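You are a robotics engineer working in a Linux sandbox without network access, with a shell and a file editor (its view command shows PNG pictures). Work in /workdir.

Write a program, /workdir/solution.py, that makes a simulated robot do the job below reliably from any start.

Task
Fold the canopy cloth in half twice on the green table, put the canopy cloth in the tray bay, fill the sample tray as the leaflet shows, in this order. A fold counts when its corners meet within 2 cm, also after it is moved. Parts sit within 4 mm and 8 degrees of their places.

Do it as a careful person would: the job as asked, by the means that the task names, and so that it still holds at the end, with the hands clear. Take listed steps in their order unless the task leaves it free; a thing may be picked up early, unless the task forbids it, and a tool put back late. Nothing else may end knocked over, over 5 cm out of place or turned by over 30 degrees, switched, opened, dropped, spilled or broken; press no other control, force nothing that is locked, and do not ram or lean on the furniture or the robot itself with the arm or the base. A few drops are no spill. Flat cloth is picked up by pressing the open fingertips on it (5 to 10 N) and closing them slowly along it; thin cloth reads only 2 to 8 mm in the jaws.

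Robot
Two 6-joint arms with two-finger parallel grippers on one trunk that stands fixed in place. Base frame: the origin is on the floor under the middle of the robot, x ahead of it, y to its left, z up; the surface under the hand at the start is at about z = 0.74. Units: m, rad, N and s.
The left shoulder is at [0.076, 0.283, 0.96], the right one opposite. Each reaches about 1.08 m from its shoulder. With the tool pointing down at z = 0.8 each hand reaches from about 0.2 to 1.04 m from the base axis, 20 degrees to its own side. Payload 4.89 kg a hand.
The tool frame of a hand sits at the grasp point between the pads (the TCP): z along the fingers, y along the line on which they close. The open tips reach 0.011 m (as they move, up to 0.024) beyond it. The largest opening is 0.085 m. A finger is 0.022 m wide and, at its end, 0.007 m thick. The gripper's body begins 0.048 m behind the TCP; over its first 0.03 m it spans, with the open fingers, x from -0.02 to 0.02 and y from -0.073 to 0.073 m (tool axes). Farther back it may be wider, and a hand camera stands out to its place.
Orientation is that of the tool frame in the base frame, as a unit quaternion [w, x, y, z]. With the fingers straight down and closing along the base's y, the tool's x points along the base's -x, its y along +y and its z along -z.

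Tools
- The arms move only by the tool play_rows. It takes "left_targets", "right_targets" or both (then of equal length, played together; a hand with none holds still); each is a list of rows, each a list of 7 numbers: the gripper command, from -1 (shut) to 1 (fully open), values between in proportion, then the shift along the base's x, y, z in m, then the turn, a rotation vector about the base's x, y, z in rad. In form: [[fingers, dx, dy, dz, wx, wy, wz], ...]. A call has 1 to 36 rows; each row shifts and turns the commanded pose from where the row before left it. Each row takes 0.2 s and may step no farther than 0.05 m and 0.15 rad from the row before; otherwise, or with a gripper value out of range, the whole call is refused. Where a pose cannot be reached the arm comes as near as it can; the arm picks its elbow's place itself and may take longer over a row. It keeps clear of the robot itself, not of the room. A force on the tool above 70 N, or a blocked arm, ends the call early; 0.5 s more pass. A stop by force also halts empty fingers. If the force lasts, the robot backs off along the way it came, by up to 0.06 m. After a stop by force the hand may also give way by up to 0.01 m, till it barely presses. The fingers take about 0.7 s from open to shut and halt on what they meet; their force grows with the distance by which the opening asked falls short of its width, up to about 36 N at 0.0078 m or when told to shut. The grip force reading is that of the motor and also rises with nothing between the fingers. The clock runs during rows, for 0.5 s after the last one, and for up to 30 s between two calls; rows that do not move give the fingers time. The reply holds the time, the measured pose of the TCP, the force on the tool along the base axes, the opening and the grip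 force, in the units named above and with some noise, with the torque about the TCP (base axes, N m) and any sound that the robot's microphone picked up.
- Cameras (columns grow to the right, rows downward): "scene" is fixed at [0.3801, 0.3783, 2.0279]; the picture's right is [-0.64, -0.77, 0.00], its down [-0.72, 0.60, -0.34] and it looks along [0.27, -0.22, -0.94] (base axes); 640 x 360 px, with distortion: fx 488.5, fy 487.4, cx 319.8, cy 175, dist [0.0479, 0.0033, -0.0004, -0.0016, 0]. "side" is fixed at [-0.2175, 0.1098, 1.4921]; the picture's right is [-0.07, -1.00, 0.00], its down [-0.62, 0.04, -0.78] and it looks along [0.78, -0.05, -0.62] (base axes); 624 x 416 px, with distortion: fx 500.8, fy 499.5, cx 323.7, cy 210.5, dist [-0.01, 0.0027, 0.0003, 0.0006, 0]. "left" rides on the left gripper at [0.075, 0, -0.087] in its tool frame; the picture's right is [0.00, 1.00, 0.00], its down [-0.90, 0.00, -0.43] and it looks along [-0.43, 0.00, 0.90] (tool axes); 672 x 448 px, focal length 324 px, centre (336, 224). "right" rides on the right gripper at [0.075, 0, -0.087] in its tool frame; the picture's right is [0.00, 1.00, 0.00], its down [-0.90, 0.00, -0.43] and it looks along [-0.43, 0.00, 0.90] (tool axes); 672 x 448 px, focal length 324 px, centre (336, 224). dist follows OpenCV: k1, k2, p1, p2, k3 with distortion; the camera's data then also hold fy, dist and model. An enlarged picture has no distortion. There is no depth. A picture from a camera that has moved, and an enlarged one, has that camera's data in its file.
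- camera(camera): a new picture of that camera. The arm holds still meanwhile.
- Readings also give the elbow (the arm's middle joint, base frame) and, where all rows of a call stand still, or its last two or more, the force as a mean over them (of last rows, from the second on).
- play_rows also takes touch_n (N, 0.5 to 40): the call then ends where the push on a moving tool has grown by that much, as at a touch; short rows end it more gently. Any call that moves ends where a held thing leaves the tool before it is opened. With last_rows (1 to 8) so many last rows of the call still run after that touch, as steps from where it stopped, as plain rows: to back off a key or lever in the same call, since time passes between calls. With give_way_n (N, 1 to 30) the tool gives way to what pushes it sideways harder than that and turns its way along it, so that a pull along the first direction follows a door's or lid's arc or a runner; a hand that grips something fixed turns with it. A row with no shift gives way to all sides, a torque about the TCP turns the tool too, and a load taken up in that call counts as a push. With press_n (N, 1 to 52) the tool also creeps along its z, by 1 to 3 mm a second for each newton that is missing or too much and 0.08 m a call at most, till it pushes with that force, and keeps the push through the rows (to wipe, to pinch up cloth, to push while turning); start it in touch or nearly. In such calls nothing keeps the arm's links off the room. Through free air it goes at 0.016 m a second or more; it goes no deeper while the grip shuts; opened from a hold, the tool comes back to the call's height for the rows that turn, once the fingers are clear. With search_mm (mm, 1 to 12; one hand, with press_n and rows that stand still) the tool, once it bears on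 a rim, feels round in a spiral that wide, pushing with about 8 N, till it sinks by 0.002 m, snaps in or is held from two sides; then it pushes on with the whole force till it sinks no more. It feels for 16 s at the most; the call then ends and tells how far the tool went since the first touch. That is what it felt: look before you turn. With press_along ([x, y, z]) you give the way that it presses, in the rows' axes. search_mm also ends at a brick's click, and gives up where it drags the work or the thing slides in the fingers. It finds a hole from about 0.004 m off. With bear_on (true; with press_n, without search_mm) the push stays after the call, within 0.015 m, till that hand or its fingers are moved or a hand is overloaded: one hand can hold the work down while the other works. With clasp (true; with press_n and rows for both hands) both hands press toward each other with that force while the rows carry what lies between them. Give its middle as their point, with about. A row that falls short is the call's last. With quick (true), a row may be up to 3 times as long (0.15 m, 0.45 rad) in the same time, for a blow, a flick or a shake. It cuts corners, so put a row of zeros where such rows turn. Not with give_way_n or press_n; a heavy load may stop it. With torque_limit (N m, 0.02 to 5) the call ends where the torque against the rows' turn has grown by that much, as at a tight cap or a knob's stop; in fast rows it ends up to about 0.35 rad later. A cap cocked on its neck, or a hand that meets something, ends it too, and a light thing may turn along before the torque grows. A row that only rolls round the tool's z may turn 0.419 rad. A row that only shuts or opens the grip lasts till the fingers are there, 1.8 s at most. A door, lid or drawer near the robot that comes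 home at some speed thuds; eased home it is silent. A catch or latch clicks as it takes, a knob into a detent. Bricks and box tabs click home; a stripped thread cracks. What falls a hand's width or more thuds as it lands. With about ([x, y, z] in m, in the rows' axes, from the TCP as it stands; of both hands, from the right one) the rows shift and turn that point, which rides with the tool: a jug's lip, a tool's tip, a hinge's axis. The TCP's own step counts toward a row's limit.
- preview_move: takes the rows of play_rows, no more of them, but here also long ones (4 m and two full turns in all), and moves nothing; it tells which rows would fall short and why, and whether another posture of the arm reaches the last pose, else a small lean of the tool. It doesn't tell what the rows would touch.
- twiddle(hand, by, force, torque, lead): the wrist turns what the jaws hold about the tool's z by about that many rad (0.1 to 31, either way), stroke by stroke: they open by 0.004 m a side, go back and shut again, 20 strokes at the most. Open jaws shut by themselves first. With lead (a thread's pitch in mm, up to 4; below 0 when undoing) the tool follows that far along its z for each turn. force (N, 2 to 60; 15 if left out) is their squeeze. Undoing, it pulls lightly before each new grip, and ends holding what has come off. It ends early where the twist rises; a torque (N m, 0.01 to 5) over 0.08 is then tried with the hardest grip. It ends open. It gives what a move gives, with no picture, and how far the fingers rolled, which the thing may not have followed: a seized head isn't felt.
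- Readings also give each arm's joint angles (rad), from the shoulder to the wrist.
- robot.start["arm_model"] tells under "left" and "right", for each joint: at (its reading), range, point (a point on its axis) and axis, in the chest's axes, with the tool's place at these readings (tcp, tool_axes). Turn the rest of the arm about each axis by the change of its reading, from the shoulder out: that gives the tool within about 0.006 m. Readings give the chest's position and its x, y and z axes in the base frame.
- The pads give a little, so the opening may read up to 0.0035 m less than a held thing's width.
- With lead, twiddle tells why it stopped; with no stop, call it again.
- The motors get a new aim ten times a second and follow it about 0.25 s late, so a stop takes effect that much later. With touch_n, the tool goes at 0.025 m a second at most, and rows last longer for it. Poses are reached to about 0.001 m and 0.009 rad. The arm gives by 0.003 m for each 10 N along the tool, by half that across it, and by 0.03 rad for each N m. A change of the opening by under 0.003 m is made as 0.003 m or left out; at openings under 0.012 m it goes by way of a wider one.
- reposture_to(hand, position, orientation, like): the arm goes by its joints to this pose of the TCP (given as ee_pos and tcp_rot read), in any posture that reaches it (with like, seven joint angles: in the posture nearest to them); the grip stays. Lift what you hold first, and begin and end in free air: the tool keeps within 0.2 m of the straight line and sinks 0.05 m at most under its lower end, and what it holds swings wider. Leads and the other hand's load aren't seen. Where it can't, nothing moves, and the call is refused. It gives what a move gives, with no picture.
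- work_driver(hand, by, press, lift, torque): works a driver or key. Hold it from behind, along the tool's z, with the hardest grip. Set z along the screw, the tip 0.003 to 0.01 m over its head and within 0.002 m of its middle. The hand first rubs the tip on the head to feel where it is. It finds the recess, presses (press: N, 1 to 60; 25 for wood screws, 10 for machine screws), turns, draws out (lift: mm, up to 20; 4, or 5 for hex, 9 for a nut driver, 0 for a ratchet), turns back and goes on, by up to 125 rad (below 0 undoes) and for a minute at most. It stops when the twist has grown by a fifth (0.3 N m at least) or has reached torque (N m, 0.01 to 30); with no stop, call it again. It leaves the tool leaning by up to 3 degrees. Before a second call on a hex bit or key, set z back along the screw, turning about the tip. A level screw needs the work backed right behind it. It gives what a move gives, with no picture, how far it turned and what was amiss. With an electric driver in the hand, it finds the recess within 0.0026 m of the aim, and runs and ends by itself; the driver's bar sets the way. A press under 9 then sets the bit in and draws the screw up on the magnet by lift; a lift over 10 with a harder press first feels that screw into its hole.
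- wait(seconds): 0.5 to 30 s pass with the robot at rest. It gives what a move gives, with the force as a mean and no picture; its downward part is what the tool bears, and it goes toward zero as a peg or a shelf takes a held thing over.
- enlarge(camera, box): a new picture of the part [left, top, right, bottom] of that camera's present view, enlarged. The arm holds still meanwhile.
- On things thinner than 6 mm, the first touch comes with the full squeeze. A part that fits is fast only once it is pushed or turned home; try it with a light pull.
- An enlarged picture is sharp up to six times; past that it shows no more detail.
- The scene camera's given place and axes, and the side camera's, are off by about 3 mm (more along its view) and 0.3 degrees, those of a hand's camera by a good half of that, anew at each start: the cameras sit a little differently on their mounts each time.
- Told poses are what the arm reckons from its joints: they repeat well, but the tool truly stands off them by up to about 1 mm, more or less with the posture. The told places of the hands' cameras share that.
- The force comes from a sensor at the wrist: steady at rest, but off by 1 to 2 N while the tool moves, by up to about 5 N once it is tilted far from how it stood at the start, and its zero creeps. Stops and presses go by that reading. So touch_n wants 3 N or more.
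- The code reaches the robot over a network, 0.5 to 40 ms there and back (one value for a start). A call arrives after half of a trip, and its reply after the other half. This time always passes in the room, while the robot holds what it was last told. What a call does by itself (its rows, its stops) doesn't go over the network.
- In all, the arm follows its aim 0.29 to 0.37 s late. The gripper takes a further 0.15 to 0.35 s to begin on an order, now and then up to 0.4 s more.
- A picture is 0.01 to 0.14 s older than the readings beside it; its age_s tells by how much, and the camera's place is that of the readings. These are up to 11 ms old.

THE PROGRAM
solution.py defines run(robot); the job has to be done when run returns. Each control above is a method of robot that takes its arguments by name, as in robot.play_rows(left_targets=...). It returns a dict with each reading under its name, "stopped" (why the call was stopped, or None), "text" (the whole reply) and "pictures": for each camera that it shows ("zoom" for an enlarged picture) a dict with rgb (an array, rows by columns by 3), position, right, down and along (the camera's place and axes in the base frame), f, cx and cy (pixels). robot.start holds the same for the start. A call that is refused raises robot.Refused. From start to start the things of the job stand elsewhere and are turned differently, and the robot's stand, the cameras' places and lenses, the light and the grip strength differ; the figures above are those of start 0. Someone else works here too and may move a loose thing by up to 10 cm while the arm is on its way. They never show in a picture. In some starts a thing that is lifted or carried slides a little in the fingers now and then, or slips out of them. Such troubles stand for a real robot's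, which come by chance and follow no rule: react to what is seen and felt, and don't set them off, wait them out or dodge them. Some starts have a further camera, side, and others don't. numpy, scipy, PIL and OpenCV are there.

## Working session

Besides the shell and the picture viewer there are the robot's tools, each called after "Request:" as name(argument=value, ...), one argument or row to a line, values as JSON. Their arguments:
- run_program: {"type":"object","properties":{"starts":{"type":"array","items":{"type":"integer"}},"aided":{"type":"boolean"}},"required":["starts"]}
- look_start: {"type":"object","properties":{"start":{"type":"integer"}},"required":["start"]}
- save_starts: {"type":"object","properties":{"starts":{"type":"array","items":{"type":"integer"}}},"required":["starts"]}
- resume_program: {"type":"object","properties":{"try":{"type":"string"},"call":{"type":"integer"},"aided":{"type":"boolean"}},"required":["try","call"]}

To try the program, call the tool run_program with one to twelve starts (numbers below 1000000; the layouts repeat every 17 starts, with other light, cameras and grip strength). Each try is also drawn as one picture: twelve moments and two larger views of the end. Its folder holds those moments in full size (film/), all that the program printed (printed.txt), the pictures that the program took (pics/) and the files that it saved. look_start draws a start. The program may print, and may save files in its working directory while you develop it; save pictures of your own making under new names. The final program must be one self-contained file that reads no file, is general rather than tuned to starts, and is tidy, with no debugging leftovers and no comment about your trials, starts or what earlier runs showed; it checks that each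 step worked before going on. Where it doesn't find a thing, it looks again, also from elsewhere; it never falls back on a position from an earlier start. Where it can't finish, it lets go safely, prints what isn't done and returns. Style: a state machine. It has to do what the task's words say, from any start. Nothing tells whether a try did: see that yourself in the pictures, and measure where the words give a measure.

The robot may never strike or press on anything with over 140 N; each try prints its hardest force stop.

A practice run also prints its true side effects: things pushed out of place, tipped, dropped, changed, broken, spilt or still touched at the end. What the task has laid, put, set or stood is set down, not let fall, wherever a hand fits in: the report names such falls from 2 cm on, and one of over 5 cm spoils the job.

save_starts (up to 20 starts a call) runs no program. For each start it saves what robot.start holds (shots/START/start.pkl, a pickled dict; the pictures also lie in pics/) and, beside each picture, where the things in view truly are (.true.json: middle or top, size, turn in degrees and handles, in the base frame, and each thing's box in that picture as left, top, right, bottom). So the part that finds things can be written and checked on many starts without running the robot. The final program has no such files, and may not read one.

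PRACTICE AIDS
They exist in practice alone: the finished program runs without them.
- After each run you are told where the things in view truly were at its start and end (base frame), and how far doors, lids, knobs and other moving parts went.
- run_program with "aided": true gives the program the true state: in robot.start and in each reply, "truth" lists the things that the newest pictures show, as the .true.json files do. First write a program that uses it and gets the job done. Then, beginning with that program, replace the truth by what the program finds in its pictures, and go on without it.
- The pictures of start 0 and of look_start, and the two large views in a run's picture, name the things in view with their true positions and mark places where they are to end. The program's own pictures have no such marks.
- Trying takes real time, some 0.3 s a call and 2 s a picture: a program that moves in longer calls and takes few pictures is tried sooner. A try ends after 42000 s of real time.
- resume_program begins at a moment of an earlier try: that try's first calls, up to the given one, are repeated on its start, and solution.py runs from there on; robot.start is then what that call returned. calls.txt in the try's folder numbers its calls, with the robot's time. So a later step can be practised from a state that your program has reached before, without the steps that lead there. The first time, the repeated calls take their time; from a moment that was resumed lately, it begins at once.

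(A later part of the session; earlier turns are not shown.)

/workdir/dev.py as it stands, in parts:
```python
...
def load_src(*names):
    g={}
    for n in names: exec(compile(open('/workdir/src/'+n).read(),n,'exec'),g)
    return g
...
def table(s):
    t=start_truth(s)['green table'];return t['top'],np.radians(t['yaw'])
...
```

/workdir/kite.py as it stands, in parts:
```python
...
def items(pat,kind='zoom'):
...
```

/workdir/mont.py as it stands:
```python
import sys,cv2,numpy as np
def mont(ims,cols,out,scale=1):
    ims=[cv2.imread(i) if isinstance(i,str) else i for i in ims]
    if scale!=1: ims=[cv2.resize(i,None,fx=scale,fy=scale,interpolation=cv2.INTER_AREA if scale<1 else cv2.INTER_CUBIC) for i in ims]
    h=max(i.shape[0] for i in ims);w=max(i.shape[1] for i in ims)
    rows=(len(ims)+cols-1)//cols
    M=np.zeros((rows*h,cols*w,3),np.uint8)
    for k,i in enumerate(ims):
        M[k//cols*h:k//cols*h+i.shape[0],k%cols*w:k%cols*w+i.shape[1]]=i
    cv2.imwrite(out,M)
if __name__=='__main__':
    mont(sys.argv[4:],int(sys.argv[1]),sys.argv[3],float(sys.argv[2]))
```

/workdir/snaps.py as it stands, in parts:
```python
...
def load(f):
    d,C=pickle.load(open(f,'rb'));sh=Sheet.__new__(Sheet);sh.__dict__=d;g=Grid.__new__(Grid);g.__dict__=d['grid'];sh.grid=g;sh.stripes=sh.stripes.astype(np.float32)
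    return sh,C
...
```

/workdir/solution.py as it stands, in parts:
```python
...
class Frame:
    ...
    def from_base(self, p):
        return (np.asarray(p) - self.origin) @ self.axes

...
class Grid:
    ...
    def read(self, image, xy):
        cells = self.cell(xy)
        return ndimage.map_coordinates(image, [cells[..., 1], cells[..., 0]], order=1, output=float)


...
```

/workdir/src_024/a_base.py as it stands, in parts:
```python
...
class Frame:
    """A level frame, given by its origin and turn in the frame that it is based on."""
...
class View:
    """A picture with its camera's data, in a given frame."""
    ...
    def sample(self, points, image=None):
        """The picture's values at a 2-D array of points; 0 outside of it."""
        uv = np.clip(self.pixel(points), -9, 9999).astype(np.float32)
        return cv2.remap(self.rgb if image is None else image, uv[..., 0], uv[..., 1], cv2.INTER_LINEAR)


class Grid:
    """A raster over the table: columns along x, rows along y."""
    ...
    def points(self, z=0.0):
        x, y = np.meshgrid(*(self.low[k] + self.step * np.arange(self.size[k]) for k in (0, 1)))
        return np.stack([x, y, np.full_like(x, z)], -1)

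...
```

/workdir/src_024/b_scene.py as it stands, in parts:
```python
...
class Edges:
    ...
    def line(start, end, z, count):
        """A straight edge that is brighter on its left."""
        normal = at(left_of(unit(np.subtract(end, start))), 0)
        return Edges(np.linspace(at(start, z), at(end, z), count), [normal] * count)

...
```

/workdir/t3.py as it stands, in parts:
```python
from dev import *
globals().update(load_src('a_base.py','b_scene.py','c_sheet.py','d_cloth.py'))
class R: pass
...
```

```bash
cd /workdir; cat src/g_job.py; cat src/dbg.py; cat src/x_res.py
```

```text
# ---------------------------------------------------------------- the job

class Job:
    """The state machine: each state does one step, checks it and returns the next state."""

    OVERVIEW = (121, 0, 551, 287)

    def __init__(self, robot):
        self.rig = Rig(robot)
        self.tray = Tray()
        self.spreader = Spreader(self.rig, self.tray)
        self.folder = Folder(self.rig, self.tray)
        self.scooper = Scooper(self.rig, self.tray)
        self.sheet = None
        self.cloth_place = np.array([-0.06, -0.13])
        self.smoothed = False
        self.tries = collections.Counter()
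        self.undone = []

    def run(self):
        state = self.find_work_place
        while state:
            state = state()

    def spent(self, step, most):
        """Counts a try at this step; True once there have been too many."""
        self.tries[step] += 1
        return self.tries[step] > most

    def give_up(self, reason):
        self.undone.append(reason)
        return self.finish

    # -- the work place

    def find_work_place(self):
        rig = self.rig
        views = [View(rig.robot.start["pictures"]["scene"], rig.frame)]
        frame = find_table(views)
        if frame is None:
            rig.move({hand: [rig.pose(hand).moved(0.15 * UP)] for hand in HANDS})
            frame = find_table([rig.view(camera) for camera in rig.robot.start["pictures"]])
        if frame is None:
            self.undone.append("the green table was not found")
            return None
        rig.frame = frame
        rig.blocks["table"] = Block((0, 0), TABLE, 0.0)
        rig.blocks["parts"] = Block((0.475, 0.0), (0.26, 0.66), 0.08)
        rig.move({hand: [rig.pose(hand).moved(max(0.32 - rig.pose(hand).p[2], 0) * UP)] for hand in HANDS})
        return self.find_tray

    def find_tray(self):
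        rig = self.rig
        for target in ((0.1, -0.08), (0.25, -0.12), (-0.1, -0.1)):
            rig.make_way("left", rig.facing("left", at(target, 0), 0.62, np.pi / 2), JAW_MAX)
            error = table_error(rig.view("left"))
            if error:
                rig.frame = Frame(rig.frame.to_base(error.origin), rig.frame.yaw + error.yaw)
            view = rig.view("left")
            rig.blocks.update(find_leaflet(view))
            if self.tray.search(view):
                return self.calibrate
        return self.give_up("the sample tray was not found")

    def calibrate(self):
        """Finds how each hand's camera sits on its mount, from pictures of the sockets from several sides."""
        rig = self.rig
        for hand in HANDS:
            target, views = self.tray.place([0.0, -0.085], PLATE), []
            for turn, distance in ((-1.2, 0.42), (-1.2, 0.24), (0.0, 0.24), (1.2, 0.24)):
                rig.make_way(hand, rig.facing(hand, target, distance, rig.bearing(hand, target) + turn), JAW_MAX)
                views.append(rig.view(hand))
            rig.mounts[hand] = self.tray.calibrate(views)
        rig.blocks["tray"] = self.tray.block()
        return self.inspect_flat

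    # -- the cloth

    def see_cloth(self, distance=0.6, hand="left"):
        """Looks at the cloth from over it, from elsewhere if need be; False if it is not found."""
        rig = self.rig
        places = [self.cloth_place, (-0.05, -0.15), (0.2, -0.1), (-0.3, -0.1)]
        for _ in range(6):
            if not places:
                break
            place = places.pop(0)
            rig.make_way(hand, rig.facing(hand, at(place, 0), distance, np.pi / 2), JAW_MAX)
            self.sheet = Sheet(rig.view(hand, self.OVERVIEW), place, 0.28, self.tray)
            if self.sheet.found:
                self.cloth_place = self.sheet.middle
                if self.sheet.whole or norm(self.sheet.middle - place) < 0.01 and distance >= 0.6:
                    return True
                places.insert(0, self.sheet.middle)
            distance = 0.6
        return self.sheet.found

    def inspect_flat(self):
        if not self.see_cloth():
            return self.give_up("the cloth was not found")
        if self.sheet.area < 0.84 * SIDE ** 2:
            return self.spread
        if self.sheet.flaws().max() > 0.008 and not self.smoothed:
            return self.smooth
        allowed = 0.012 + 0.0015 * self.tries["near miss"]
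        if self.sheet.flaws().max() <= allowed and self.folder.grips(self.sheet, PINCH):
            return self.fold_once
        self.tries["near miss"] += self.spreader.laid
        return self.spread

    def spread(self):
        place = None if self.spent("spread", 15) else self.spreader.advance(self.sheet)
        if place is None:
            return self.give_up("the cloth could not be spread out")
        self.smoothed = not self.spreader.laid
        self.cloth_place = place
        return self.inspect_flat

    def smooth(self):
        corners, sides, flaws = self.sheet.corners(), self.sheet.sides(), self.sheet.flaws()
        for k in np.nonzero(flaws > 0.008)[0]:
            edges = [unit(corners[j % 4] - corners[k]) for j in (k + 1, k - 1)]
            for length, (along, aside) in zip(sides[[k, k - 1]], (edges, edges[::-1])):
                if length <= max(SIDE - 0.007, sides[[k, k - 1]].min()):
                    self.spreader.iron(corners[k], along, aside)
        self.smoothed = True
        return self.inspect_flat

    def fold_once(self):
        if self.spent("fold", 6):
            return self.give_up("the cloth could not be folded")
        self.smoothed = False
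        if not self.folder.fold(self.sheet, PINCH, 7):
            return self.inspect_flat
        self.cloth_place = np.array([self.folder.right_edge() - 0.14, -0.21])
        return self.turn_strip

    def turn_strip(self):
        rig = self.rig
        rig.make_way("left", rig.facing("left", [-0.05, -0.255, 0.0], 0.35, np.pi / 2), JAW_MAX)
        self.front = front_edge(rig.view("left"), -0.05)
        if not self.see_cloth(0.45) or self.sheet.area > 0.6 * SIDE ** 2:
            return self.inspect_flat
        self.depth = self.sheet.sides()[[0, 2]].mean()
        self.cloth_place = np.array([-0.045, self.front - Scooper.OVERHANG + self.depth / 2])
        self.folder.swing(self.sheet, -np.pi / 2, self.cloth_place)
        return self.fold_again

    def fold_again(self):
        if not self.see_cloth(0.5) or not self.scooper.fold(self.sheet, self.front, self.depth):
            return self.inspect_flat
        self.cloth_place = np.array([-0.045, -0.24])
        return self.turn_packet

    def turn_packet(self):
        if not self.see_cloth(0.35) or self.sheet.area > 0.35 * SIDE ** 2:
            return self.inspect_flat
        self.depth = self.sheet.sides()[[1, 3]].mean()
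        self.cloth_place = np.array([0.0, self.front - Scooper.OVERHANG + self.depth / 2])
        self.folder.swing(self.sheet, np.pi, self.cloth_place)
        return self.stow

    def stow(self):
        self.see_cloth(0.35)
        if not self.scooper.stow(self.sheet, self.front, self.depth):
            return self.give_up("the cloth could not be put in the bay")
        self.cloth_place = self.tray.place(BAY)[:2]
        return self.inspect_bay

    def inspect_bay(self):
        self.see_cloth(0.35, self.scooper.carrier())
        return self.finish

    def finish(self):
        rig = self.rig
        rig.move({hand: [rig.rest(hand)] for hand in HANDS})
        for reason in self.undone:
            print("Not done:", reason)


def run(robot):
    Job(robot).run()

import pickle, os, traceback
np.set_printoptions(precision=3, suppress=True, linewidth=200)
def start_no():
    try: return int(os.getcwd().split('start')[-1].split('_')[0].split('/')[0])
    except ValueError: return 0
PlainRig = Rig
class Rig(PlainRig):
    def __init__(s, robot):
        PlainRig.__init__(s, robot); s.T = {}; s.n = 0; s.log = []; s.notes = open('notes.txt', 'w')
        for t in robot.start.get('truth') or []: s.T[t['name']] = t
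        for h in HANDS: s.jaws[h] = s.width(h)
    def note(s, *a):
        print(s.n, round(s.last['time']), *a, file=s.notes, flush=True)
    def view(s, camera, box=None):
        v = PlainRig.view(s, camera, box)
        d = dict(v.__dict__); d['rgb'] = cv2.imencode('.png', v.rgb)[1]; d['free'] = cv2.imencode('.png', v.free)[1]
        T = {k: {a: (s.frame.from_base(b) if a in ('centre', 'top', 'own_corners') else b) for a, b in t.items()} for k, t in s.T.items()}
        pickle.dump((d, T, s.frame.yaw, {h: (s.pose(h).p, s.pose(h).yaw, s.pose(h).lean, s.width(h)) for h in HANDS}), open('view_%03d_%s.pkl' % (s.n, camera), 'wb'))
        return v
    def call(s, c, **k):
        r = PlainRig.call(s, c, **k); s.n += 1
        for t in r.get('truth') or []: s.T[t['name']] = t
        if c == 'play_rows':
            s.note(' '.join('%s %s F%s w%.1f' % (h[0], (s.tip(h) * 1000).round(), s.force(h).round(), s.width(h) * 1000) for h in HANDS if h + '_targets' in k), [x for x in k if 'targets' not in x])
            for l in r['text'].split('\n'):
                if not l.startswith(('time', 'left_', 'right_', 'chest', 'left joints', 'right joints')) and 'as much as was asked' not in l: s.note('  !', l[:200])
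        return r
    def corners(s):
        return s.frame.from_base(s.T['canopy cloth']['own_corners']) if 'canopy cloth' in s.T else None
    def cloth(s):
        if 'canopy cloth' not in s.T: return ''
        c = s.T['canopy cloth']; C = s.corners(); D = np.sort(np.linalg.norm(C[:, None] - C, axis=-1)[np.triu_indices(4, 1)])
        return '%s top%d pairs%s' % ((C * 1000).round().astype(int).tolist(), (c['top_z'] - .74) * 1000, (D[[0, 1, 5]] * 1000).round().astype(int).tolist())
    def snap(s, sh, tag):
        s.note('SNAP', tag, s.cloth(), *(('area%.2f' % (sh.area / SIDE ** 2), 'sides', (sh.sides() * 1000).round(), 'flaws', (sh.flaws() * 1000).round()) if sh.found else ()))
        pickle.dump((sh.__dict__ | {'grid': sh.grid.__dict__, 'stripes': sh.stripes.astype(np.float16), 'depth': None}, s.corners()), open('snap_%03d_%s.pkl' % (s.n, tag), 'wb'))
PlainFolder = Folder
class Folder(PlainFolder):
    def _centred(s, pose, sheet, view):
        q = PlainFolder._centred(s, pose, sheet, view); s.rig.note('CENTRE', ((q.p - pose.p) * 1000).round(1), 'lean', q.lean, s.rig.cloth()); return q
    def pinch(s, grips, force):
        ok = PlainFolder.pinch(s, grips, force)
        for h in grips: s.rig.view(h)
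        s.rig.note('PINCHED', s.rig.cloth()); return ok
    def _lay_poses(s, hand, x, yaw):
        r = PlainFolder._lay_poses(s, hand, x, yaw); s.rig.note('LAY', hand, r and r[3].lean); return r
PlainScooper = Scooper
class Scooper(PlainScooper):
    def spied(s, method, *a):
        rig = s.rig; play = rig.play; rig.note('FRONT', a[1:])
        def spy(rows, **k):
            ok = play(rows, **k); h = list(rows)[0]
            if rig.jaws[h] < 0.03 and len(rows) == 1: rig.view(h); rig.note('   ', rig.cloth())
            return ok
        rig.play = spy
        try: return method(s, *a)
        finally: del rig.play
    def stow(s, *a): return s.spied(PlainScooper.stow, *a)
    def fold(s, *a): return s.spied(PlainScooper.fold, *a)
Spreader.YAWS = ((90, 270), (180,))
def run_no():
    try: return int(os.getcwd().split('/')[-1][:3])
    except ValueError: return 0
def resumed(robot):
    J = DJob(robot); rig = J.rig
    rig.call('camera', camera='scene'); t = rig.T['green table']; yaw = np.radians(t['yaw'])
    rig.frame = Frame(t['top'], wrap(yaw + np.pi * (np.array(t['top'][:2]) @ left_of(toward(yaw)) < 0)))
    t = rig.T['sample tray']; J.tray.frame = Frame(at(rig.frame.from_base(t['centre']), 0), wrap(np.radians(t['yaw']) - rig.frame.yaw, np.pi))
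    rig.blocks.update({'table': Block((0, 0), TABLE, 0.0), 'parts': Block((0.475, 0.0), (0.26, 0.66), 0.08), 'tray': J.tray.block()})
    rig.blocks.update({f"leaflet {k}": Block([0.2, 0.09 + back + 0.1], [0.5, 0.2], top) for k, (back, top) in enumerate(((0.0, 0.07), (0.035, 0.14), (0.07, 0.27)))})
    J.cloth_place = rig.corners().mean(0)[:2] - [0, 0.05]
    return J
class DJob(Job):
    def see_cloth(s, *a):
        ok = Job.see_cloth(s, *a); s.rig.snap(s.sheet, s.before[:9] + '-' + s.now[:9])
        if ok: s.hist.append('%.2f' % (s.sheet.area / SIDE ** 2) + ('/%d' % (s.sheet.flaws().max() * 1000) if s.sheet.area > .84 * SIDE ** 2 else ''))
        if s.now not in ('inspect_flat',) and s.rig.cloth(): s.hist.append(s.rig.cloth().split('pairs')[1].replace(' ', ''))
        return ok
    def run(s, state=None, stop=()):
        state = state or s.find_work_place; s.hist = []; s.now = ''
        try:
            while state and state.__name__ not in stop:
                s.before, s.now = s.now, state.__name__; s.rig.note('STATE', s.now, s.rig.mounts if s.before == 'calibrate' else '')
                if s.now not in ('inspect_flat', 'find_work_place', 'find_tray', 'calibrate', 'spread'): s.hist.append(s.now)
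                state = state()
                if s.now in ('turn_strip', 'turn_packet', 'fold_again') and state == s.inspect_flat: break
                if s.now == 'spread': s.hist.append('s' if s.spreader.slid else 'P%d' % len(s.spreader.known) if s.spreader.laid else 'miss')
        except Exception: print(traceback.format_exc()[-900:])
        print(' '.join(s.hist))
def run(robot):
    DJob(robot).run()
def run(robot):
    Job.OPEN_SIDE = 1 if start_no() == 7 else -1
    J = resumed(robot); J.run(J.turn_strip)
```

```bash
cd /workdir; cat src/b_scene.py; cat src/c_sheet.py
```

```text
# ---------------------------------------------------------------- seeing the table and the tray

TABLE_HEIGHT = 0.74
TABLE = np.array([1.2, 0.68])
FRONT = -TABLE[1] / 2
TRAY = np.array([0.212, 0.37])
RIM, PLATE, FLOOR = 0.024, 0.018, 0.005
BAY = np.array([0.0, 0.092])
BAY_SIZE = np.array([0.2, 0.174])
SOCKETS = [(np.array([x, y]), width / 2)
           for y, widths in ((-0.023, (0.041, 0.041)), (-0.083, (0.031, 0.0364)), (-0.143, (0.02, 0.025)))
           for x, width in zip((-0.075, -0.025, 0.025, 0.075), widths + widths[::-1])]


def log_colours(rgb, blur=0.0):
    rgb = rgb.astype(np.float32)
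    return np.log((cv2.GaussianBlur(rgb, (0, 0), blur) if blur else rgb) + 4)


def greenness(rgb):
    """About 1 on the table's own colour, 0 on anything else."""
    red, green, blue = log_colours(rgb, 0.7).transpose(2, 0, 1)
    excess = green - np.maximum(red, blue)
    level = np.median(excess[excess > 0.1]) if (excess > 0.1).any() else 1.0
    return np.clip(excess / level, 0, 1).astype(np.float32)


def brightness(rgb):
    return np.sqrt(rgb.astype(np.float32).mean(-1) / 255)


def inside(points, size, centre=(0.0, 0.0)):
    return (np.abs(np.asarray(points)[..., :2] - centre) <= np.asarray(size) / 2).all(-1)


def locate(grid, layers, reach, yaws):
    """Where, and how turned, stencils fit best on maps; layers are (map, stencil). Gives (score, xy, yaw)."""
    reach = round(reach / grid.step) * grid.step
    points = Grid([-reach] * 2, [reach] * 2, grid.step).points()[..., :2]
    best = (-np.inf, None, 0.0)
    for yaw in yaws:
        score = 0
        for image, stencil in layers:
            weights = stencil(turned(points, -yaw)).astype(np.float32)
            score = score + cv2.filter2D(image.astype(np.float32), -1, weights / np.abs(weights).sum(),
                                         borderType=cv2.BORDER_CONSTANT)
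        _, top, _, cell = cv2.minMaxLoc(score)
        if top > best[0]:
            best = (top, grid.place(cell), yaw)
    return best


class Edges:
    """Points on the edges of a thing, in its own frame, with normals toward the brighter side."""

    def __init__(self, points, normals):
        self.points, self.normals = np.array(points), np.array(normals)

    @staticmethod
    def line(start, end, z, count):
        """A straight edge that is brighter on its left."""
        normal = at(left_of(unit(np.subtract(end, start))), 0)
        return Edges(np.linspace(at(start, z), at(end, z), count), [normal] * count)

    @staticmethod
    def ring(centre, radius, z, count=24):
        normals = np.array([at(toward(angle), 0) for angle in np.arange(count) * 2 * np.pi / count])
        return Edges(at(centre, z) + radius * normals, normals)

    @staticmethod
    def joined(pieces):
        return Edges(np.vstack([e.points for e in pieces]), np.vstack([e.normals for e in pieces]))

    def find(self, view, image, frame, reach, least):
        """The edges that the picture shows within reach of where the frame has them, with their pixels."""
        steps = np.linspace(-reach, reach, 41)
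        probes = frame.to_base(self.points[:, None] + steps[:, None] * self.normals[:, None])
        pixel_step = np.median(np.linalg.norm(np.diff(view.pixel(probes), axis=1), axis=-1))
        blur = max(1.0, 1.0 / pixel_step)
        slope = ndimage.gaussian_filter1d(view.sample(probes, image), blur, axis=1, order=1, mode="nearest")
        rows, peak = np.arange(len(slope)), slope[:, 1:-1].argmax(1) + 1
        before, top, after = (slope[rows, peak + k] for k in (-1, 0, 1))
        good = view.shows(probes).all(1) & (top * blur * 2.5 > least) & (top > np.maximum(before, after))
        shift = np.clip((after - before) / np.maximum(2 * (2 * top - before - after), 1e-9), -1, 1)
        spots = self.points + (steps[peak] + shift * (steps[1] - steps[0]))[:, None] * self.normals
        return Edges(self.points[good], self.normals[good]), view.pixel(frame.to_base(spots[good]))

    def misfit(self, view, pixels, frame):
        heights = frame.origin[2] + self.points[:, 2:]
        return ((frame.from_base(view.ground(pixels, heights)) - self.points) * self.normals).sum(1)


def align(frame, view, layers, reaches, tolerance):
    """Fits the frame to edges; layers are (edges, image, least step). Gives it with the number that fit."""
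    misfit = np.array([])
    for reach in reaches:
        found = [edges.find(view, image, frame, reach, least) for edges, image, least in layers]
        edges, pixels = Edges.joined([e for e, _ in found]), np.vstack([p for _, p in found])
        if len(pixels) < 10:
            return frame, 0
        fit = optimize.least_squares(
            lambda v: np.append(edges.misfit(view, pixels, frame.nudged(*v)), 0.02 * v * [1, 1, 0.1]),
            np.zeros(3), loss="cauchy", f_scale=max(tolerance / 2, reach / 8))
        frame, misfit = frame.nudged(*fit.x), fit.fun[:-3]
    return frame, int((np.abs(misfit) < tolerance).sum())


def find_table(views):
    """The frame at the middle of the table's top, y away from the robot, or None."""
    grid = Grid([-0.4, -1.2], [2.0, 1.2], 0.008)
    points = grid.points(TABLE_HEIGHT)
    evidence = sum(view.shows(points) * np.where(view.sample(points, greenness(view.rgb)) > 0.5, 1.0, -0.4)
                   for view in views)
    layers = [(evidence, lambda p: inside(p, TABLE))]
    _, _, yaw = locate(grid, layers, 0.7, np.radians(np.arange(0, 180, 3)))
    score, xy, yaw = locate(grid, layers, 0.7, yaw + np.radians(np.arange(-2, 2.1, 0.5)))
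    if score < 0.15:
        return None
    return Frame(at(xy, TABLE_HEIGHT), wrap(yaw + np.pi * (xy @ left_of(toward(yaw)) < 0)))


def table_error(view):
    """How the table's edges lie off the view's frame, or None if too little of them is seen."""
    x, y = TABLE / 2
    corners = [(-x, y), (-x, -y), (x, -y), (x, y)]
    edges = Edges.joined([Edges.line(a, b, 0.0, int(norm(np.subtract(a, b)) * 100)) for a, b in zip(corners, corners[1:])])
    hidden_side = ((view.eye - edges.points) * edges.normals).sum(1) > -0.02
    edges = Edges(edges.points[hidden_side], edges.normals[hidden_side])
    frame, count = align(Frame([0, 0, 0], 0), view, [(edges, greenness(view.rgb), 0.3)], (0.025, 0.01), 0.002)
    return frame if count >= 25 else None


def front_edge(view, x):
    """The y of the table's front edge at x, as a view from over the table shows it, or None."""
    edges = Edges.line((x - 0.2, FRONT), (x + 0.2, FRONT), 0.0, 60)
    frame, count = align(Frame([0, 0, 0], 0), view, [(edges, greenness(view.rgb), 0.3)], (0.018, 0.006), 0.0015)
    return float(frame.to_base([x, FRONT, 0.0])[1]) if count >= 15 else None


def find_leaflet(view):
    """Blocks for the standing leaflet, which leans back from its foot; none if it is not seen."""
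    grid = Grid(-TABLE / 2, TABLE / 2, 0.004)
    points = grid.points()
    colours = log_colours(view.sample(points), 0.7)
    table = view.shows(points) & (view.sample(points, greenness(view.rgb)) > 0.7)
    paper = view.shows(points) & (np.ptp(colours, axis=-1) < 0.25) & (colours[..., 0] > np.median(colours[table][:, 0]) + 0.15)
    labels, count = ndimage.label(ndimage.binary_opening(ndimage.binary_fill_holes(paper), iterations=2) & (points[..., 1] > 0))
    sizes = np.bincount(labels.ravel(), minlength=2)[1:]
    if sizes.max() * grid.step ** 2 < 0.004:
        return {}
    x, y = points[labels == sizes.argmax() + 1][:, :2].T
    foot = np.percentile(y, 0.5) - 0.003
    left, right = np.percentile(x[y < foot + 0.03], [0, 100]) + [-0.01, 0.01]
    return {f"leaflet {k}": Block([(left + right) / 2, foot + back + 0.1], [right - left, 0.2], top)
            for k, (back, top) in enumerate(((0.0, 0.07), (0.035, 0.14), (0.07, 0.27)))}


class Tray:
    """Where the sample tray lies, and which of its sockets are still open."""

    def __init__(self):
        self.frame = None
        self.open = set(range(len(SOCKETS)))

    def place(self, xy, z=0.0):
        return self.frame.to_base(at(xy, z))

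    def block(self):
        return Block(self.frame.origin, TRAY, RIM, self.frame.yaw)

    def plate_edges(self):
        label = [(-0.0483, -0.165), (-0.0483, -0.1768), (0.0483, -0.1768), (0.0483, -0.165)]
        return Edges.joined([Edges.ring(*SOCKETS[k], PLATE) for k in self.open]
                            + [Edges.line((0.09, 0.0034), (-0.09, 0.0034), PLATE, 36)]
                            + [Edges.line(a, b, PLATE, 8) for a, b in zip(label, label[1:] + label[:1])])

    def rim_edges(self, view):
        x, y = TRAY / 2
        sides = []
        for start, end in (((-x, 0.01 - y), (-x, y - 0.01)), ((x, y - 0.01), (x, 0.01 - y)),
                           ((x - 0.01, -y), (0.01 - x, -y))):
            side = Edges.line(start, end, 0.0, 16)
            if (self.frame.from_base(view.eye) - side.points[0]) @ side.normals[0] < 0:
                side.points[:, 2] = RIM - 0.001
            sides.append(side)
        return Edges.joined(sides)

    def search(self, view):
        """Looks for the tray all over the table."""
        grid = Grid(-TABLE / 2 - 0.03, TABLE / 2, 0.004)
        points = grid.points(PLATE)
        seen = view.shows(points)
        green = seen * (2 * view.sample(points, greenness(view.rgb)) - 1)
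        light = view.sample(points, brightness(view.rgb))
        detail = seen * np.clip((light - cv2.GaussianBlur(light, (0, 0), 5)) / 0.06, -1, 1)

        def outline(p):
            return 3.0 * (inside(p, TRAY + 0.04) & ~inside(p, TRAY + 0.01)) - inside(p, TRAY)

        def plate(p):
            holes = sum(np.linalg.norm(p - SOCKETS[k][0], axis=-1) < SOCKETS[k][1] for k in self.open)
            return inside(p, (0.2, 0.18), (0, -0.085)) - 2.5 * holes - inside(p, (0.2, 0.03), (0, 0.02))

        _, xy, yaw = locate(grid, [(green, outline), (detail, plate)], 0.24, np.radians(np.arange(-180, 180, 4)))
        known, self.frame = self.frame, Frame(at(xy, 0), yaw)
        if self.follow(view, (0.01, 0.005, 0.003)):
            return True
        self.frame = known
        return False

    def follow(self, view, reaches=(0.005, 0.0025)):
        """Refines the tray's place; False if the picture does not show it near where it was."""
        light, green = brightness(view.rgb), greenness(view.rgb)
        plate = self.plate_edges()
        frame, count = align(self.frame, view, [(plate, light, 0.04), (self.rim_edges(view), green, 0.3)], reaches, 0.001)
        if count < max(30, 0.45 * view.shows(frame.to_base(plate.points)).sum()):
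            return False
        self.frame = frame
        return True

    def calibrate(self, views):
        """How the camera of these views truly sits on its mount, from how they show the sockets."""
        rings = Edges.joined([Edges.ring(*SOCKETS[k], PLATE) for k in self.open])
        found = [(view, *rings.find(view, brightness(view.rgb), self.frame, 0.003, 0.04))
                 for view in views if self.follow(view, (0.008, 0.004))]
        if len(found) < 3:
            return np.zeros(6)
        spread = np.array([0.002] * 3 + [0.004] * 3 + [0.02, 0.02, 0.05, 0.001])

        def misfit(v):
            frame = self.frame.nudged(*v[6:])
            return np.concatenate([edges.misfit(view.remounted(v[:6]), pixels, frame) / 0.0015
                                   for view, edges, pixels in found] + [v / spread])

        fit = optimize.least_squares(misfit, np.zeros(10), x_scale=spread, loss="soft_l1")
        self.frame = self.frame.nudged(*fit.x[6:9])
        return fit.x[:6]


# ---------------------------------------------------------------- seeing the cloth

SIDE = 0.28
STRIPE_INSETS = (0.022, 0.033)
STRIPE_WIDTH = 0.012
STRIPE_PITCH = 0.056


class Tip:
    """A point of the cloth's outline, its two edges, and how like one of its own corners it looks."""

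    def __init__(self, xy, edges, likeness):
        self.xy, self.edges, self.likeness = xy, edges, likeness
        self.inward = unit(edges[0] + edges[1])
        self.angle = float(np.arccos(np.clip(edges[0] @ edges[1], -1, 1)))


class Sheet:
    """The cloth as one picture shows it, mapped onto the table."""

    def __init__(self, view, centre, reach, tray, height=0.003):
        self.grid = Grid(np.asarray(centre[:2]) - reach, np.asarray(centre[:2]) + reach, 0.001)
        points = self.grid.points(height)
        self.rgb = view.sample(points)
        self.seen = ndimage.binary_erosion(view.shows(points)) & inside(points, TABLE + [0.0, 0.2])
        self.on_green = (points[..., 1] > FRONT + 0.003) & (tray.block().beside(points) > 0.008)
        red, green, blue = log_colours(self.rgb, 1.0).transpose(2, 0, 1)
        self.stripes = green - blue + 1.5 * (green - red)
        self.mask = self._cut_out(blue - green, blue - red)
        self.area = self.mask.sum() * self.grid.step ** 2
        self.found = self.area > 0.006
        if self.found:
            rows, columns = np.nonzero(self.mask)
            self.middle = self.grid.place([columns.mean(), rows.mean()])
            self.whole = not (ndimage.binary_dilation(self.mask, iterations=3) & ~self.seen).any()
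            self.outline = self._trace()
            self.depth = cv2.distanceTransform(self.mask.astype(np.uint8), cv2.DIST_L2, 5) * self.grid.step

    def _cut_out(self, blueness, depth):
        if not self.seen.any():
            return self.seen
        table = self.seen & (blueness < np.percentile(blueness[self.seen], 10) + 0.08)
        blueness, depth = blueness - np.median(blueness[table]), depth - np.median(depth[table])
        sure = self.seen & (blueness > 0.55) & (depth > 0.5)
        likely = (sure | self.seen & self.on_green & (blueness > 0.4) & (depth > 0.22)).astype(np.uint8)
        labels, count = ndimage.label(cv2.morphologyEx(likely, cv2.MORPH_OPEN, np.ones((3, 3), np.uint8)))
        votes = np.bincount(labels[sure], minlength=count + 1)
        votes[0] = 0
        if votes.max() < 200:
            return np.zeros_like(sure)
        return ndimage.binary_fill_holes(labels == votes.argmax())

    def _trace(self):
        """The outline, counter-clockwise, a point to each millimetre."""
        contours, _ = cv2.findContours(self.mask.astype(np.uint8), cv2.RETR_EXTERNAL, cv2.CHAIN_APPROX_NONE)
        line = max(contours, key=len)
        line = line[::1 if cv2.contourArea(line, oriented=True) > 0 else -1, 0].astype(float)
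        line = ndimage.gaussian_filter1d(line, 1.0, axis=0, mode="wrap")
        along = np.concatenate([[0], np.cumsum(np.linalg.norm(np.diff(line, axis=0), axis=1))])
        marks = np.arange(0, along[-1], 1.0)
        return self.grid.place(np.stack([np.interp(marks, along, line[:, k]) for k in (0, 1)], -1))

    def covers(self, xy):
        return self.grid.read(self.mask.astype(np.float32), xy)

    def unmoved(self, view):
        """Whether another picture still shows the table around the outline, and not within it."""
        green = greenness(view.rgb)
        inward = (np.roll(self.outline, -5, 0) - np.roll(self.outline, 5, 0)) @ [[0, 100], [-100, 0]]
        within, around = (np.column_stack([self.outline + shift * inward, np.full(len(inward), 0.004)])[None]
                          for shift in (0.008, -0.008))
        colours = log_colours(view.sample(around))
        wrong = (view.sample(within, green) > 0.6) | (colours[..., 2] - colours[..., 0] > 0.7)
        seen = view.shows(within) & view.shows(around)
        return (wrong & seen).sum() <= 0.12 * seen.sum()

    def corners(self):
        """Where four straight lines along its sides meet, counter-clockwise from the near left."""
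        box = cv2.boxPoints(cv2.minAreaRect(self.outline.astype(np.float32))).astype(float)
        box = np.array(sorted(box, key=lambda corner: heading(corner - box.mean(0))))
        for _ in range(2):
            lines = []
            for a, b in zip(box, np.roll(box, -1, 0)):
                along, off = turned(self.outline - a, -heading(b - a)).T
                near = (np.abs(along / norm(b - a) - 0.5) < 0.42) & (off < 0.045)
                if near.sum() < 20:
                    return box
                lines.append(cv2.fitLine(self.outline[near].astype(np.float32), cv2.DIST_L1, 0, 1e-4, 1e-3).ravel())
            normals = np.array([left_of(line[:2]) for line in lines])
            offsets = np.array([normal @ line[2:] for normal, line in zip(normals, lines)])
            box = np.array([np.linalg.lstsq(normals[[k - 1, k]], offsets[[k - 1, k]], rcond=None)[0] for k in range(4)])
        return box

    def sides(self):
        """The lengths of its near, right, far and left sides."""
        corners = self.corners()
        return np.linalg.norm(np.roll(corners, -1, 0) - corners, axis=1)

    def flaws(self):
        """How far each corner falls short of that of the cloth laid flat."""
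        short = np.maximum(SIDE - self.sides(), 0)
        missing = np.linalg.norm(self.outline - self.corners()[:, None], axis=-1).min(1)
        return missing + 0.6 * np.maximum(short, np.roll(short, 1))

    def stripe_offset(self, xy, way, band=0.01):
        """How far from xy, along way, the nearest stripe crosses."""
        steps = np.linspace(-STRIPE_PITCH, STRIPE_PITCH, 113)
        patch = xy + steps[:, None, None] * way + np.linspace(-band, band, 21)[None, :, None] * left_of(way)
        profile = self.grid.read(self.stripes, patch).mean(1) * np.hanning(len(steps))
        return float(np.angle(profile @ np.exp(2j * np.pi * steps / STRIPE_PITCH))) * STRIPE_PITCH / (2 * np.pi)

    def carried_to(self, other, turn):
        """The map of places on this sheet to those on the other, which is it after a slide and about this turn."""
        rows, columns = np.nonzero(self.mask[::6, ::6])
        spots = self.grid.place(6 * np.column_stack([columns, rows])) - self.middle
        turn = max(turn + np.radians(np.arange(-45, 46, 5)),
                   key=lambda t: other.covers(other.middle + turned(spots, t)).mean() - 0.03 * abs(t - turn))
        return lambda xy: other.middle + turned(xy - self.middle, turn)

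    def _angles(self, span):
        back, on = (np.roll(self.outline, k, 0) - self.outline for k in (span, -span))
        return np.arctan2(on[:, 0] * back[:, 1] - on[:, 1] * back[:, 0], (on * back).sum(1)) % (2 * np.pi)

    def tips(self):
        line = self.outline
        angle = np.minimum(self._angles(18), self._angles(45) + 0.1)
        sharpest = (angle == ndimage.minimum_filter1d(angle, 31, mode="wrap")) & (angle < 2.35)
        clear = ndimage.binary_erosion(self.seen, iterations=6).astype(np.float32)
        tips = []
        for k in np.nonzero(sharpest & (self.grid.read(clear, line) > 0.5))[0]:
            edges = [unit(line[(k + sense * 30) % len(line)] - line[(k + sense * 4) % len(line)]) for sense in (1, -1)]
            xy = line[k] - 0.001 * unit(edges[0] + edges[1])
            tips.append(Tip(xy, edges, self._corner_likeness(xy, edges)))
        return tips

    def _corner_likeness(self, xy, edges):
        """At its own corners, the cloth's first stripes cross at set distances from both edges."""
        steps = np.arange(0.004, 0.047, 0.002)
        patch = xy + steps[:, None, None] * edges[0] + steps[None, :, None] * edges[1]
        inside = self.covers(patch) > 0.5
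        if inside.mean() < 0.7:
            return 0.0
        seen = self.grid.read(self.stripes, patch)[inside]
        seen = unit(seen - seen.mean())
        insets = np.arange(0.014, 0.04, 0.0015)
        trust = np.exp(-0.5 * (np.abs(insets[:, None] + 0.001 - STRIPE_INSETS).min(1) / 0.007) ** 2)
        bands = np.clip((STRIPE_WIDTH / 2 - np.abs(steps - insets[:, None])) / 0.005 + 0.5, 0, 1)
        drawn = np.maximum(bands[:, None, :, None], bands[None, :, None, :])[:, :, inside]
        drawn = drawn - drawn.mean(-1, keepdims=True)
        match = drawn @ seen / (np.linalg.norm(drawn, axis=-1) + 1e-9)
        square = np.exp(-0.5 * (np.arcsin(np.clip(edges[0] @ edges[1], -1, 1)) / 0.45) ** 2)
        return float(max((match * trust * trust[:, None]).max(), 0) * square)
```

```bash
cd /workdir; cat fake2.py; cat t10.py; cat vw.py; cat snaps.py; ls runs | tail -30
```

```text
# dry run with a rendered flat scene: python3 fake2.py START...
from fake import *
g={};exec(compile(open('/workdir/solution.py').read(),'solution.py','exec'),g)
os.chdir('/workdir/tmp')
for n in map(int,sys.argv[1:]):
    F=g['Frame'](*table(n));TF=g['Frame']([.225,-.118,0],0);box=[None]
    def render(d):
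        v=g['View'](d,F);u=np.stack(np.meshgrid(np.arange(672),np.arange(448)),-1);ins=g['inside'];P=v.ground(u);im=np.zeros((448,672,3),np.uint8)+70
        im[ins(P,(1.2,.68))]=(110,150,105);im[ins(P,(.42,.3),(.11,.26))]=220
        Q=TF.from_base(v.ground(u,.018));im[ins(Q,(.212,.37))]=(60,63,72);im[ins(Q,(.2,.182),(0,-.0875))]=130
        for c,r in g['SOCKETS']: im[np.linalg.norm(Q[...,:2]-c,axis=-1)<r]=50
        now=getattr(J,'now','')
        c,sz={'turn_strip':((-.05,-.21),(.28,.14)),'fold_again':((-.045,-.222),(.14,.28)),'turn_packet':((-.045,-.24),(.14,.14)),'stow':((0,-.292),(.14,.14)),'inspect_bay':((.225,-.026),(.14,.14))}.get(now,((-.05,-.17),(.28,.28) if J.tries['spread']>1 else (.2,.26)))
        m=ins(P,sz,c)
        if sz[0]==.28 and sz[1]==.28 and not J.smoothed and now=='inspect_flat': m&=np.abs(P[...,:2]-c).sum(-1)<.255
        im[m]=(35,50,120);return cv2.GaussianBlur(im,(0,0),.7)
    fk=Fake(n,render);fk.st['left_width']=fk.st['right_width']=.085
    old=fk.play_rows
    def pr(**k):
        r=old(**k)
        for h in ('left','right'):
            fk.st[h+'_width']=r[h+'_width']=max(r[h+'_width'],.004)
            if h+'_targets' in k:
                J.rig.last=r;p=J.rig.pose(h)
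                if J.rig.frame.yaw and not J.rig.reaches(h,p): print('   unreachable',J.now,h,p.p,J.rig.posture(h,p)[:2])
        if J.rig.frame.yaw:
            a=J.rig.apart({h:J.rig.pose(h) for h in ('left','right')})
            if a<.19: print('   apart',J.now,round(a,3),J.rig.tip('left').round(2))
        return r
    fk.play_rows=pr
    J=g['DJob'](fk);J.rig.T={};print('start',n);J.run();print(round(fk.st['time']),'s',J.rig.n,'calls',{k:(b.centre-b.half).round(2).tolist() for k,b in J.rig.blocks.items() if k in('leaflet 0','tray')})
from fake import *
g={};exec(compile(open('/workdir/solution.py').read(),'solution.py','exec'),g);globals().update({k:v for k,v in g.items() if k[0]!='_'})
os.chdir('/workdir/tmp')
for n,hand in ((0,'left'),(5,'left'),(2,'right')):
    rig=PlainRig(Fake(n,None));rig.frame=Frame(*table(n));T=Tray();T.frame=Frame([.225,-.118,0],0)
    rig.blocks.update({'table': Block((0, 0), TABLE, 0.0), 'parts': Block((0.475, 0.0), (0.26, 0.66), 0.08)})
    rig.blocks.update({f"leaflet {k}": Block([0.2, 0.09 + back + 0.1], [0.5, 0.2], top) for k, (back, top) in enumerate(((0.0, 0.07), (0.035, 0.14), (0.07, 0.27)))})
    for yaw in (np.pi,0):
      for last in (0.9,0.7,0.5):
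        way = [(0.115, .19, 0.5), (0.11, .125, 0.5), (0.04, 0.055, (0.5 + last) / 2), (0.0, 0.02, last),(-0.025, 0.04, last), (-0.035, 0.12, 0.3)]
        P=[rig.tipped(hand,T.place([-.025,.046+y],z),yaw,(0,l)) for y,z,l in way]
        print(n,hand,round(yaw),last,[p and (round(rig.room(hand,p,.018,['tray'])*1000),round(rig.room(hand,p,.018,['tray','table'])*1000)) for p in P])
# vw.py cols scale file... : crops of saved views around the cloth, truth corners numbered
from vis import *
def loadv(f):
    d,T,yaw,P=pickle.load(open(f,'rb'));v=View.__new__(View);v.__dict__=d;v.rgb=cv2.imdecode(d['rgb'],1);v.free=cv2.imdecode(d['free'],0);return v,T,P
if __name__=='__main__':
    ims=[]
    for f in sys.argv[3:]:
        v,T,P=loadv(f);im=v.rgb[...,::-1].copy()
        if 'canopy cloth' in T and 'own_corners' in T['canopy cloth']:
            for k,p in enumerate(v.pixel(T['canopy cloth']['own_corners'])):
                p=tuple(int(x) for x in p);cv2.circle(im,p,3,(0,0,255),1);cv2.putText(im,str(k),(p[0]+5,p[1]),0,0.5,(0,255,255),1)
        cv2.putText(im,f.split('runs/')[-1][:-4],(5,18),0,0.55,(255,255,0),1);ims.append(im)
    mont(ims,int(sys.argv[1]),'tmp/a.png',float(sys.argv[2]))
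from vis import *
def load(f):
    d,C=pickle.load(open(f,'rb'));sh=Sheet.__new__(Sheet);sh.__dict__=d;g=Grid.__new__(Grid);g.__dict__=d['grid'];sh.grid=g;sh.stripes=sh.stripes.astype(np.float32)
    return sh,C
if __name__=='__main__':
    os.system('rm -f tmp/a.png')
    cols=int(sys.argv[3]);ims=[]
    for run in sorted(glob.glob('runs/'+sys.argv[1])):
        fs=sorted(f for t in sys.argv[2].split(',') for f in glob.glob(run+'/snap_*'+t+'*.pkl'))
        if len(sys.argv)>5: fs=eval('fs['+sys.argv[5]+']')
        for f in fs:
            sh,C=load(f);im=draw(sh,C,run.split('start')[-1]+' '+f.split('snap_')[-1][:-4]);ims.append(cv2.resize(im,(500,500)))
        while len(ims)%cols and len(sys.argv)<=6: ims.append(np.zeros((500,500,3),np.uint8))
    mont(ims,cols,'tmp/a.png',float(sys.argv[4]))
015_start13
016_start13
017_start0
017_start16
017_start2
017_start4
017_start5
017_start6
018_start4
019_start4
021_start17
021_start18
021_start19
021_start22
021_start23
021_start28
022_start0
022_start1
022_start10
022_start14
022_start16
022_start2
022_start3
022_start4
022_start5
022_start6
022_start7
022_start8
023_start7
024_start4
```

```bash
cd /workdir; cat fake.py | head -60; cat dev.py | head -60; python3 - <<'E'
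from fake import *
import json,glob
g={};exec(compile(open('/workdir/solution.py').read(),'solution.py','exec'),g)
for n in range(17):
    F=g['Frame'](*table(n));T={}
    for f in glob.glob(f'shots/{n}/pics/*.true.json'):
        d=json.load(open(f))
        for t in (d if isinstance(d,list) else d['things']): T[t['name']]=t
    print(n,[(k,F.from_base(t.get('centre',t.get('top'))).round(2).tolist(),np.round(t['size'],2).tolist()) for k,t in T.items() if not any(w in k for w in('handle','runner','knob','ferrule','finial','table','tray','leaflet','cloth'))])
E
```

```text
# kinematic stand-in for the robot: catches crashes before a real try
from dev import *
from scipy.spatial.transform import Rotation as R
class Refused(Exception): pass
class Fake:
    Refused=Refused
    def __init__(s,n,render):
        s.start=pickle.load(open(f'/workdir/shots/{n}/start.pkl','rb'));s.start['truth']=list(start_truth(n).values());s.st={k:v for k,v in s.start.items() if k not in('pictures','truth','arm_model')};s.render=render;s.st['text']=''
    def out(s,**k): return dict(s.st,stopped=None,**k)
    def play_rows(s,left_targets=None,right_targets=None,**k):
        for h,rows in (('left',left_targets),('right',right_targets)):
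            if rows is None: continue
            assert 1<=len(rows)<=36
            p=np.array(s.st[h+'_ee_pos']);w,x,y,z=s.st[h+'_tcp_rot'];r=R.from_quat([x,y,z,w])
            for row in rows:
                assert k.get('quick') or np.linalg.norm(row[1:4])<=0.05 and np.linalg.norm(row[4:])<=0.15,row
                f=0.4 if 'touch_n' in k else 1
                p=p+f*np.array(row[1:4]);r=R.from_rotvec(row[4:])*r;s.st[h+'_width']=max((row[0]+1)/2*0.085,0.002)
            x,y,z,w=r.as_quat();s.st[h+'_tcp_rot']=[w,x,y,z];s.st[h+'_ee_pos']=list(p)
        s.st['time']+=0.2*len(left_targets or right_targets)+0.5
        return s.out()
    def wait(s,seconds): return s.out()
    def shot(s,h,box=None):
        p=np.array(s.st[h+'_ee_pos']);w,x,y,z=s.st[h+'_tcp_rot'];r=R.from_quat([x,y,z,w])
        d=dict(position=p+r.apply([.075,0,-.087]),right=r.apply([0,1,0]),down=r.apply([-.902,0,-.431]),along=r.apply([-.431,0,.902]),f=324.,cx=336.,cy=224.)
        if box is not None:
            k=672/(box[2]-box[0]);d.update(f=324*k,cx=(336-box[0])*k,cy=(224-box[1])*k)
        d['rgb']=np.zeros((448,672,3),np.uint8);d['rgb']=s.render(d);return d
    def camera(s,camera):
        return s.out(pictures={camera:s.shot(camera) if camera in('left','right') else s.start['pictures'][camera]})
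    def enlarge(s,camera,box): return s.out(pictures={'zoom':s.shot(camera,box) if camera in('left','right') else s.start['pictures'][camera]})
if __name__=='__main__':
    g={};exec(compile(open('/workdir/solution.py').read(),'solution.py','exec'),g)
    import kite
    L=list(kite.items('007*'));os.chdir('/workdir/tmp')
    for n,i in zip(map(int,sys.argv[1:]),(1,4,9,14,0,3)):
        F=g['Frame'](*table(n));src=L[i][1]
        if os.environ.get('PIC'): f='/workdir/'+os.environ['PIC'];src=g['View'](pic(f),g['Frame'](*table(int(f.split('start')[1].split('/')[0]))))
        def render(d):
            v=g['View'](d,F);u=np.stack(np.meshgrid(np.arange(672),np.arange(448)),-1);P=v.ground(u)
            im=src.sample(P);im[im.sum(2)==0]=(110,140,105);return im
        print('start',n);g['run'](Fake(n,render))
import json,glob,pickle,sys,os,cv2,numpy as np
from mont import mont
np.set_printoptions(precision=3,suppress=True,linewidth=200)
def load_src(*names):
    g={}
    for n in names: exec(compile(open('/workdir/src/'+n).read(),n,'exec'),g)
    return g
def pic(png):
    d=json.load(open(png[:-4]+'.json'));d['rgb']=cv2.imread(png)[:,:,::-1].copy();return d
def start_truth(s):
    T={}
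    for f in glob.glob(f'/workdir/shots/{s%17}/pics/*.true.json'):
        for t in json.load(open(f))['things']: T[t['name']]=t
    return T
def table(s):
    t=start_truth(s)['green table'];return t['top'],np.radians(t['yaw'])
def save(im,name='a'): cv2.imwrite(f'/workdir/tmp/{name}.png',im[:,:,::-1] if im.ndim==3 else im)
0 []
1 []
2 []
3 []
4 []
5 []
6 []
7 []
8 []
9 []
10 []
11 []
12 []
13 []
14 []
15 []
16 []
```

```bash
cd /workdir; cat > t11.py <<'E'
from dev import *
g=load_src('a_base.py','b_scene.py');globals().update({k:v for k,v in g.items() if k[0]!='_'})
ims=[]
for n in range(17):
    F=Frame(*table(n));st=pickle.load(open(f'shots/{n}/start.pkl','rb'))
    v=View(st['pictures']['scene'],F);G=Grid([-.65,-.4],[.65,.4],.003);im=v.sample(G.points())[::-1,:,::-1].copy()
    for x in (-.4,-.2,0): u=int((x+.65)/.003);cv2.line(im,(u,0),(u,8),(0,0,255));cv2.line(im,(u,130),(u,137),(0,0,255))
    cv2.putText(im,str(n),(5,20),0,.7,(0,255,255),2);ims.append(im)
mont(ims,4,'tmp/a.png',0.9)
E
python3 t11.py
```

```text
(no output)
```

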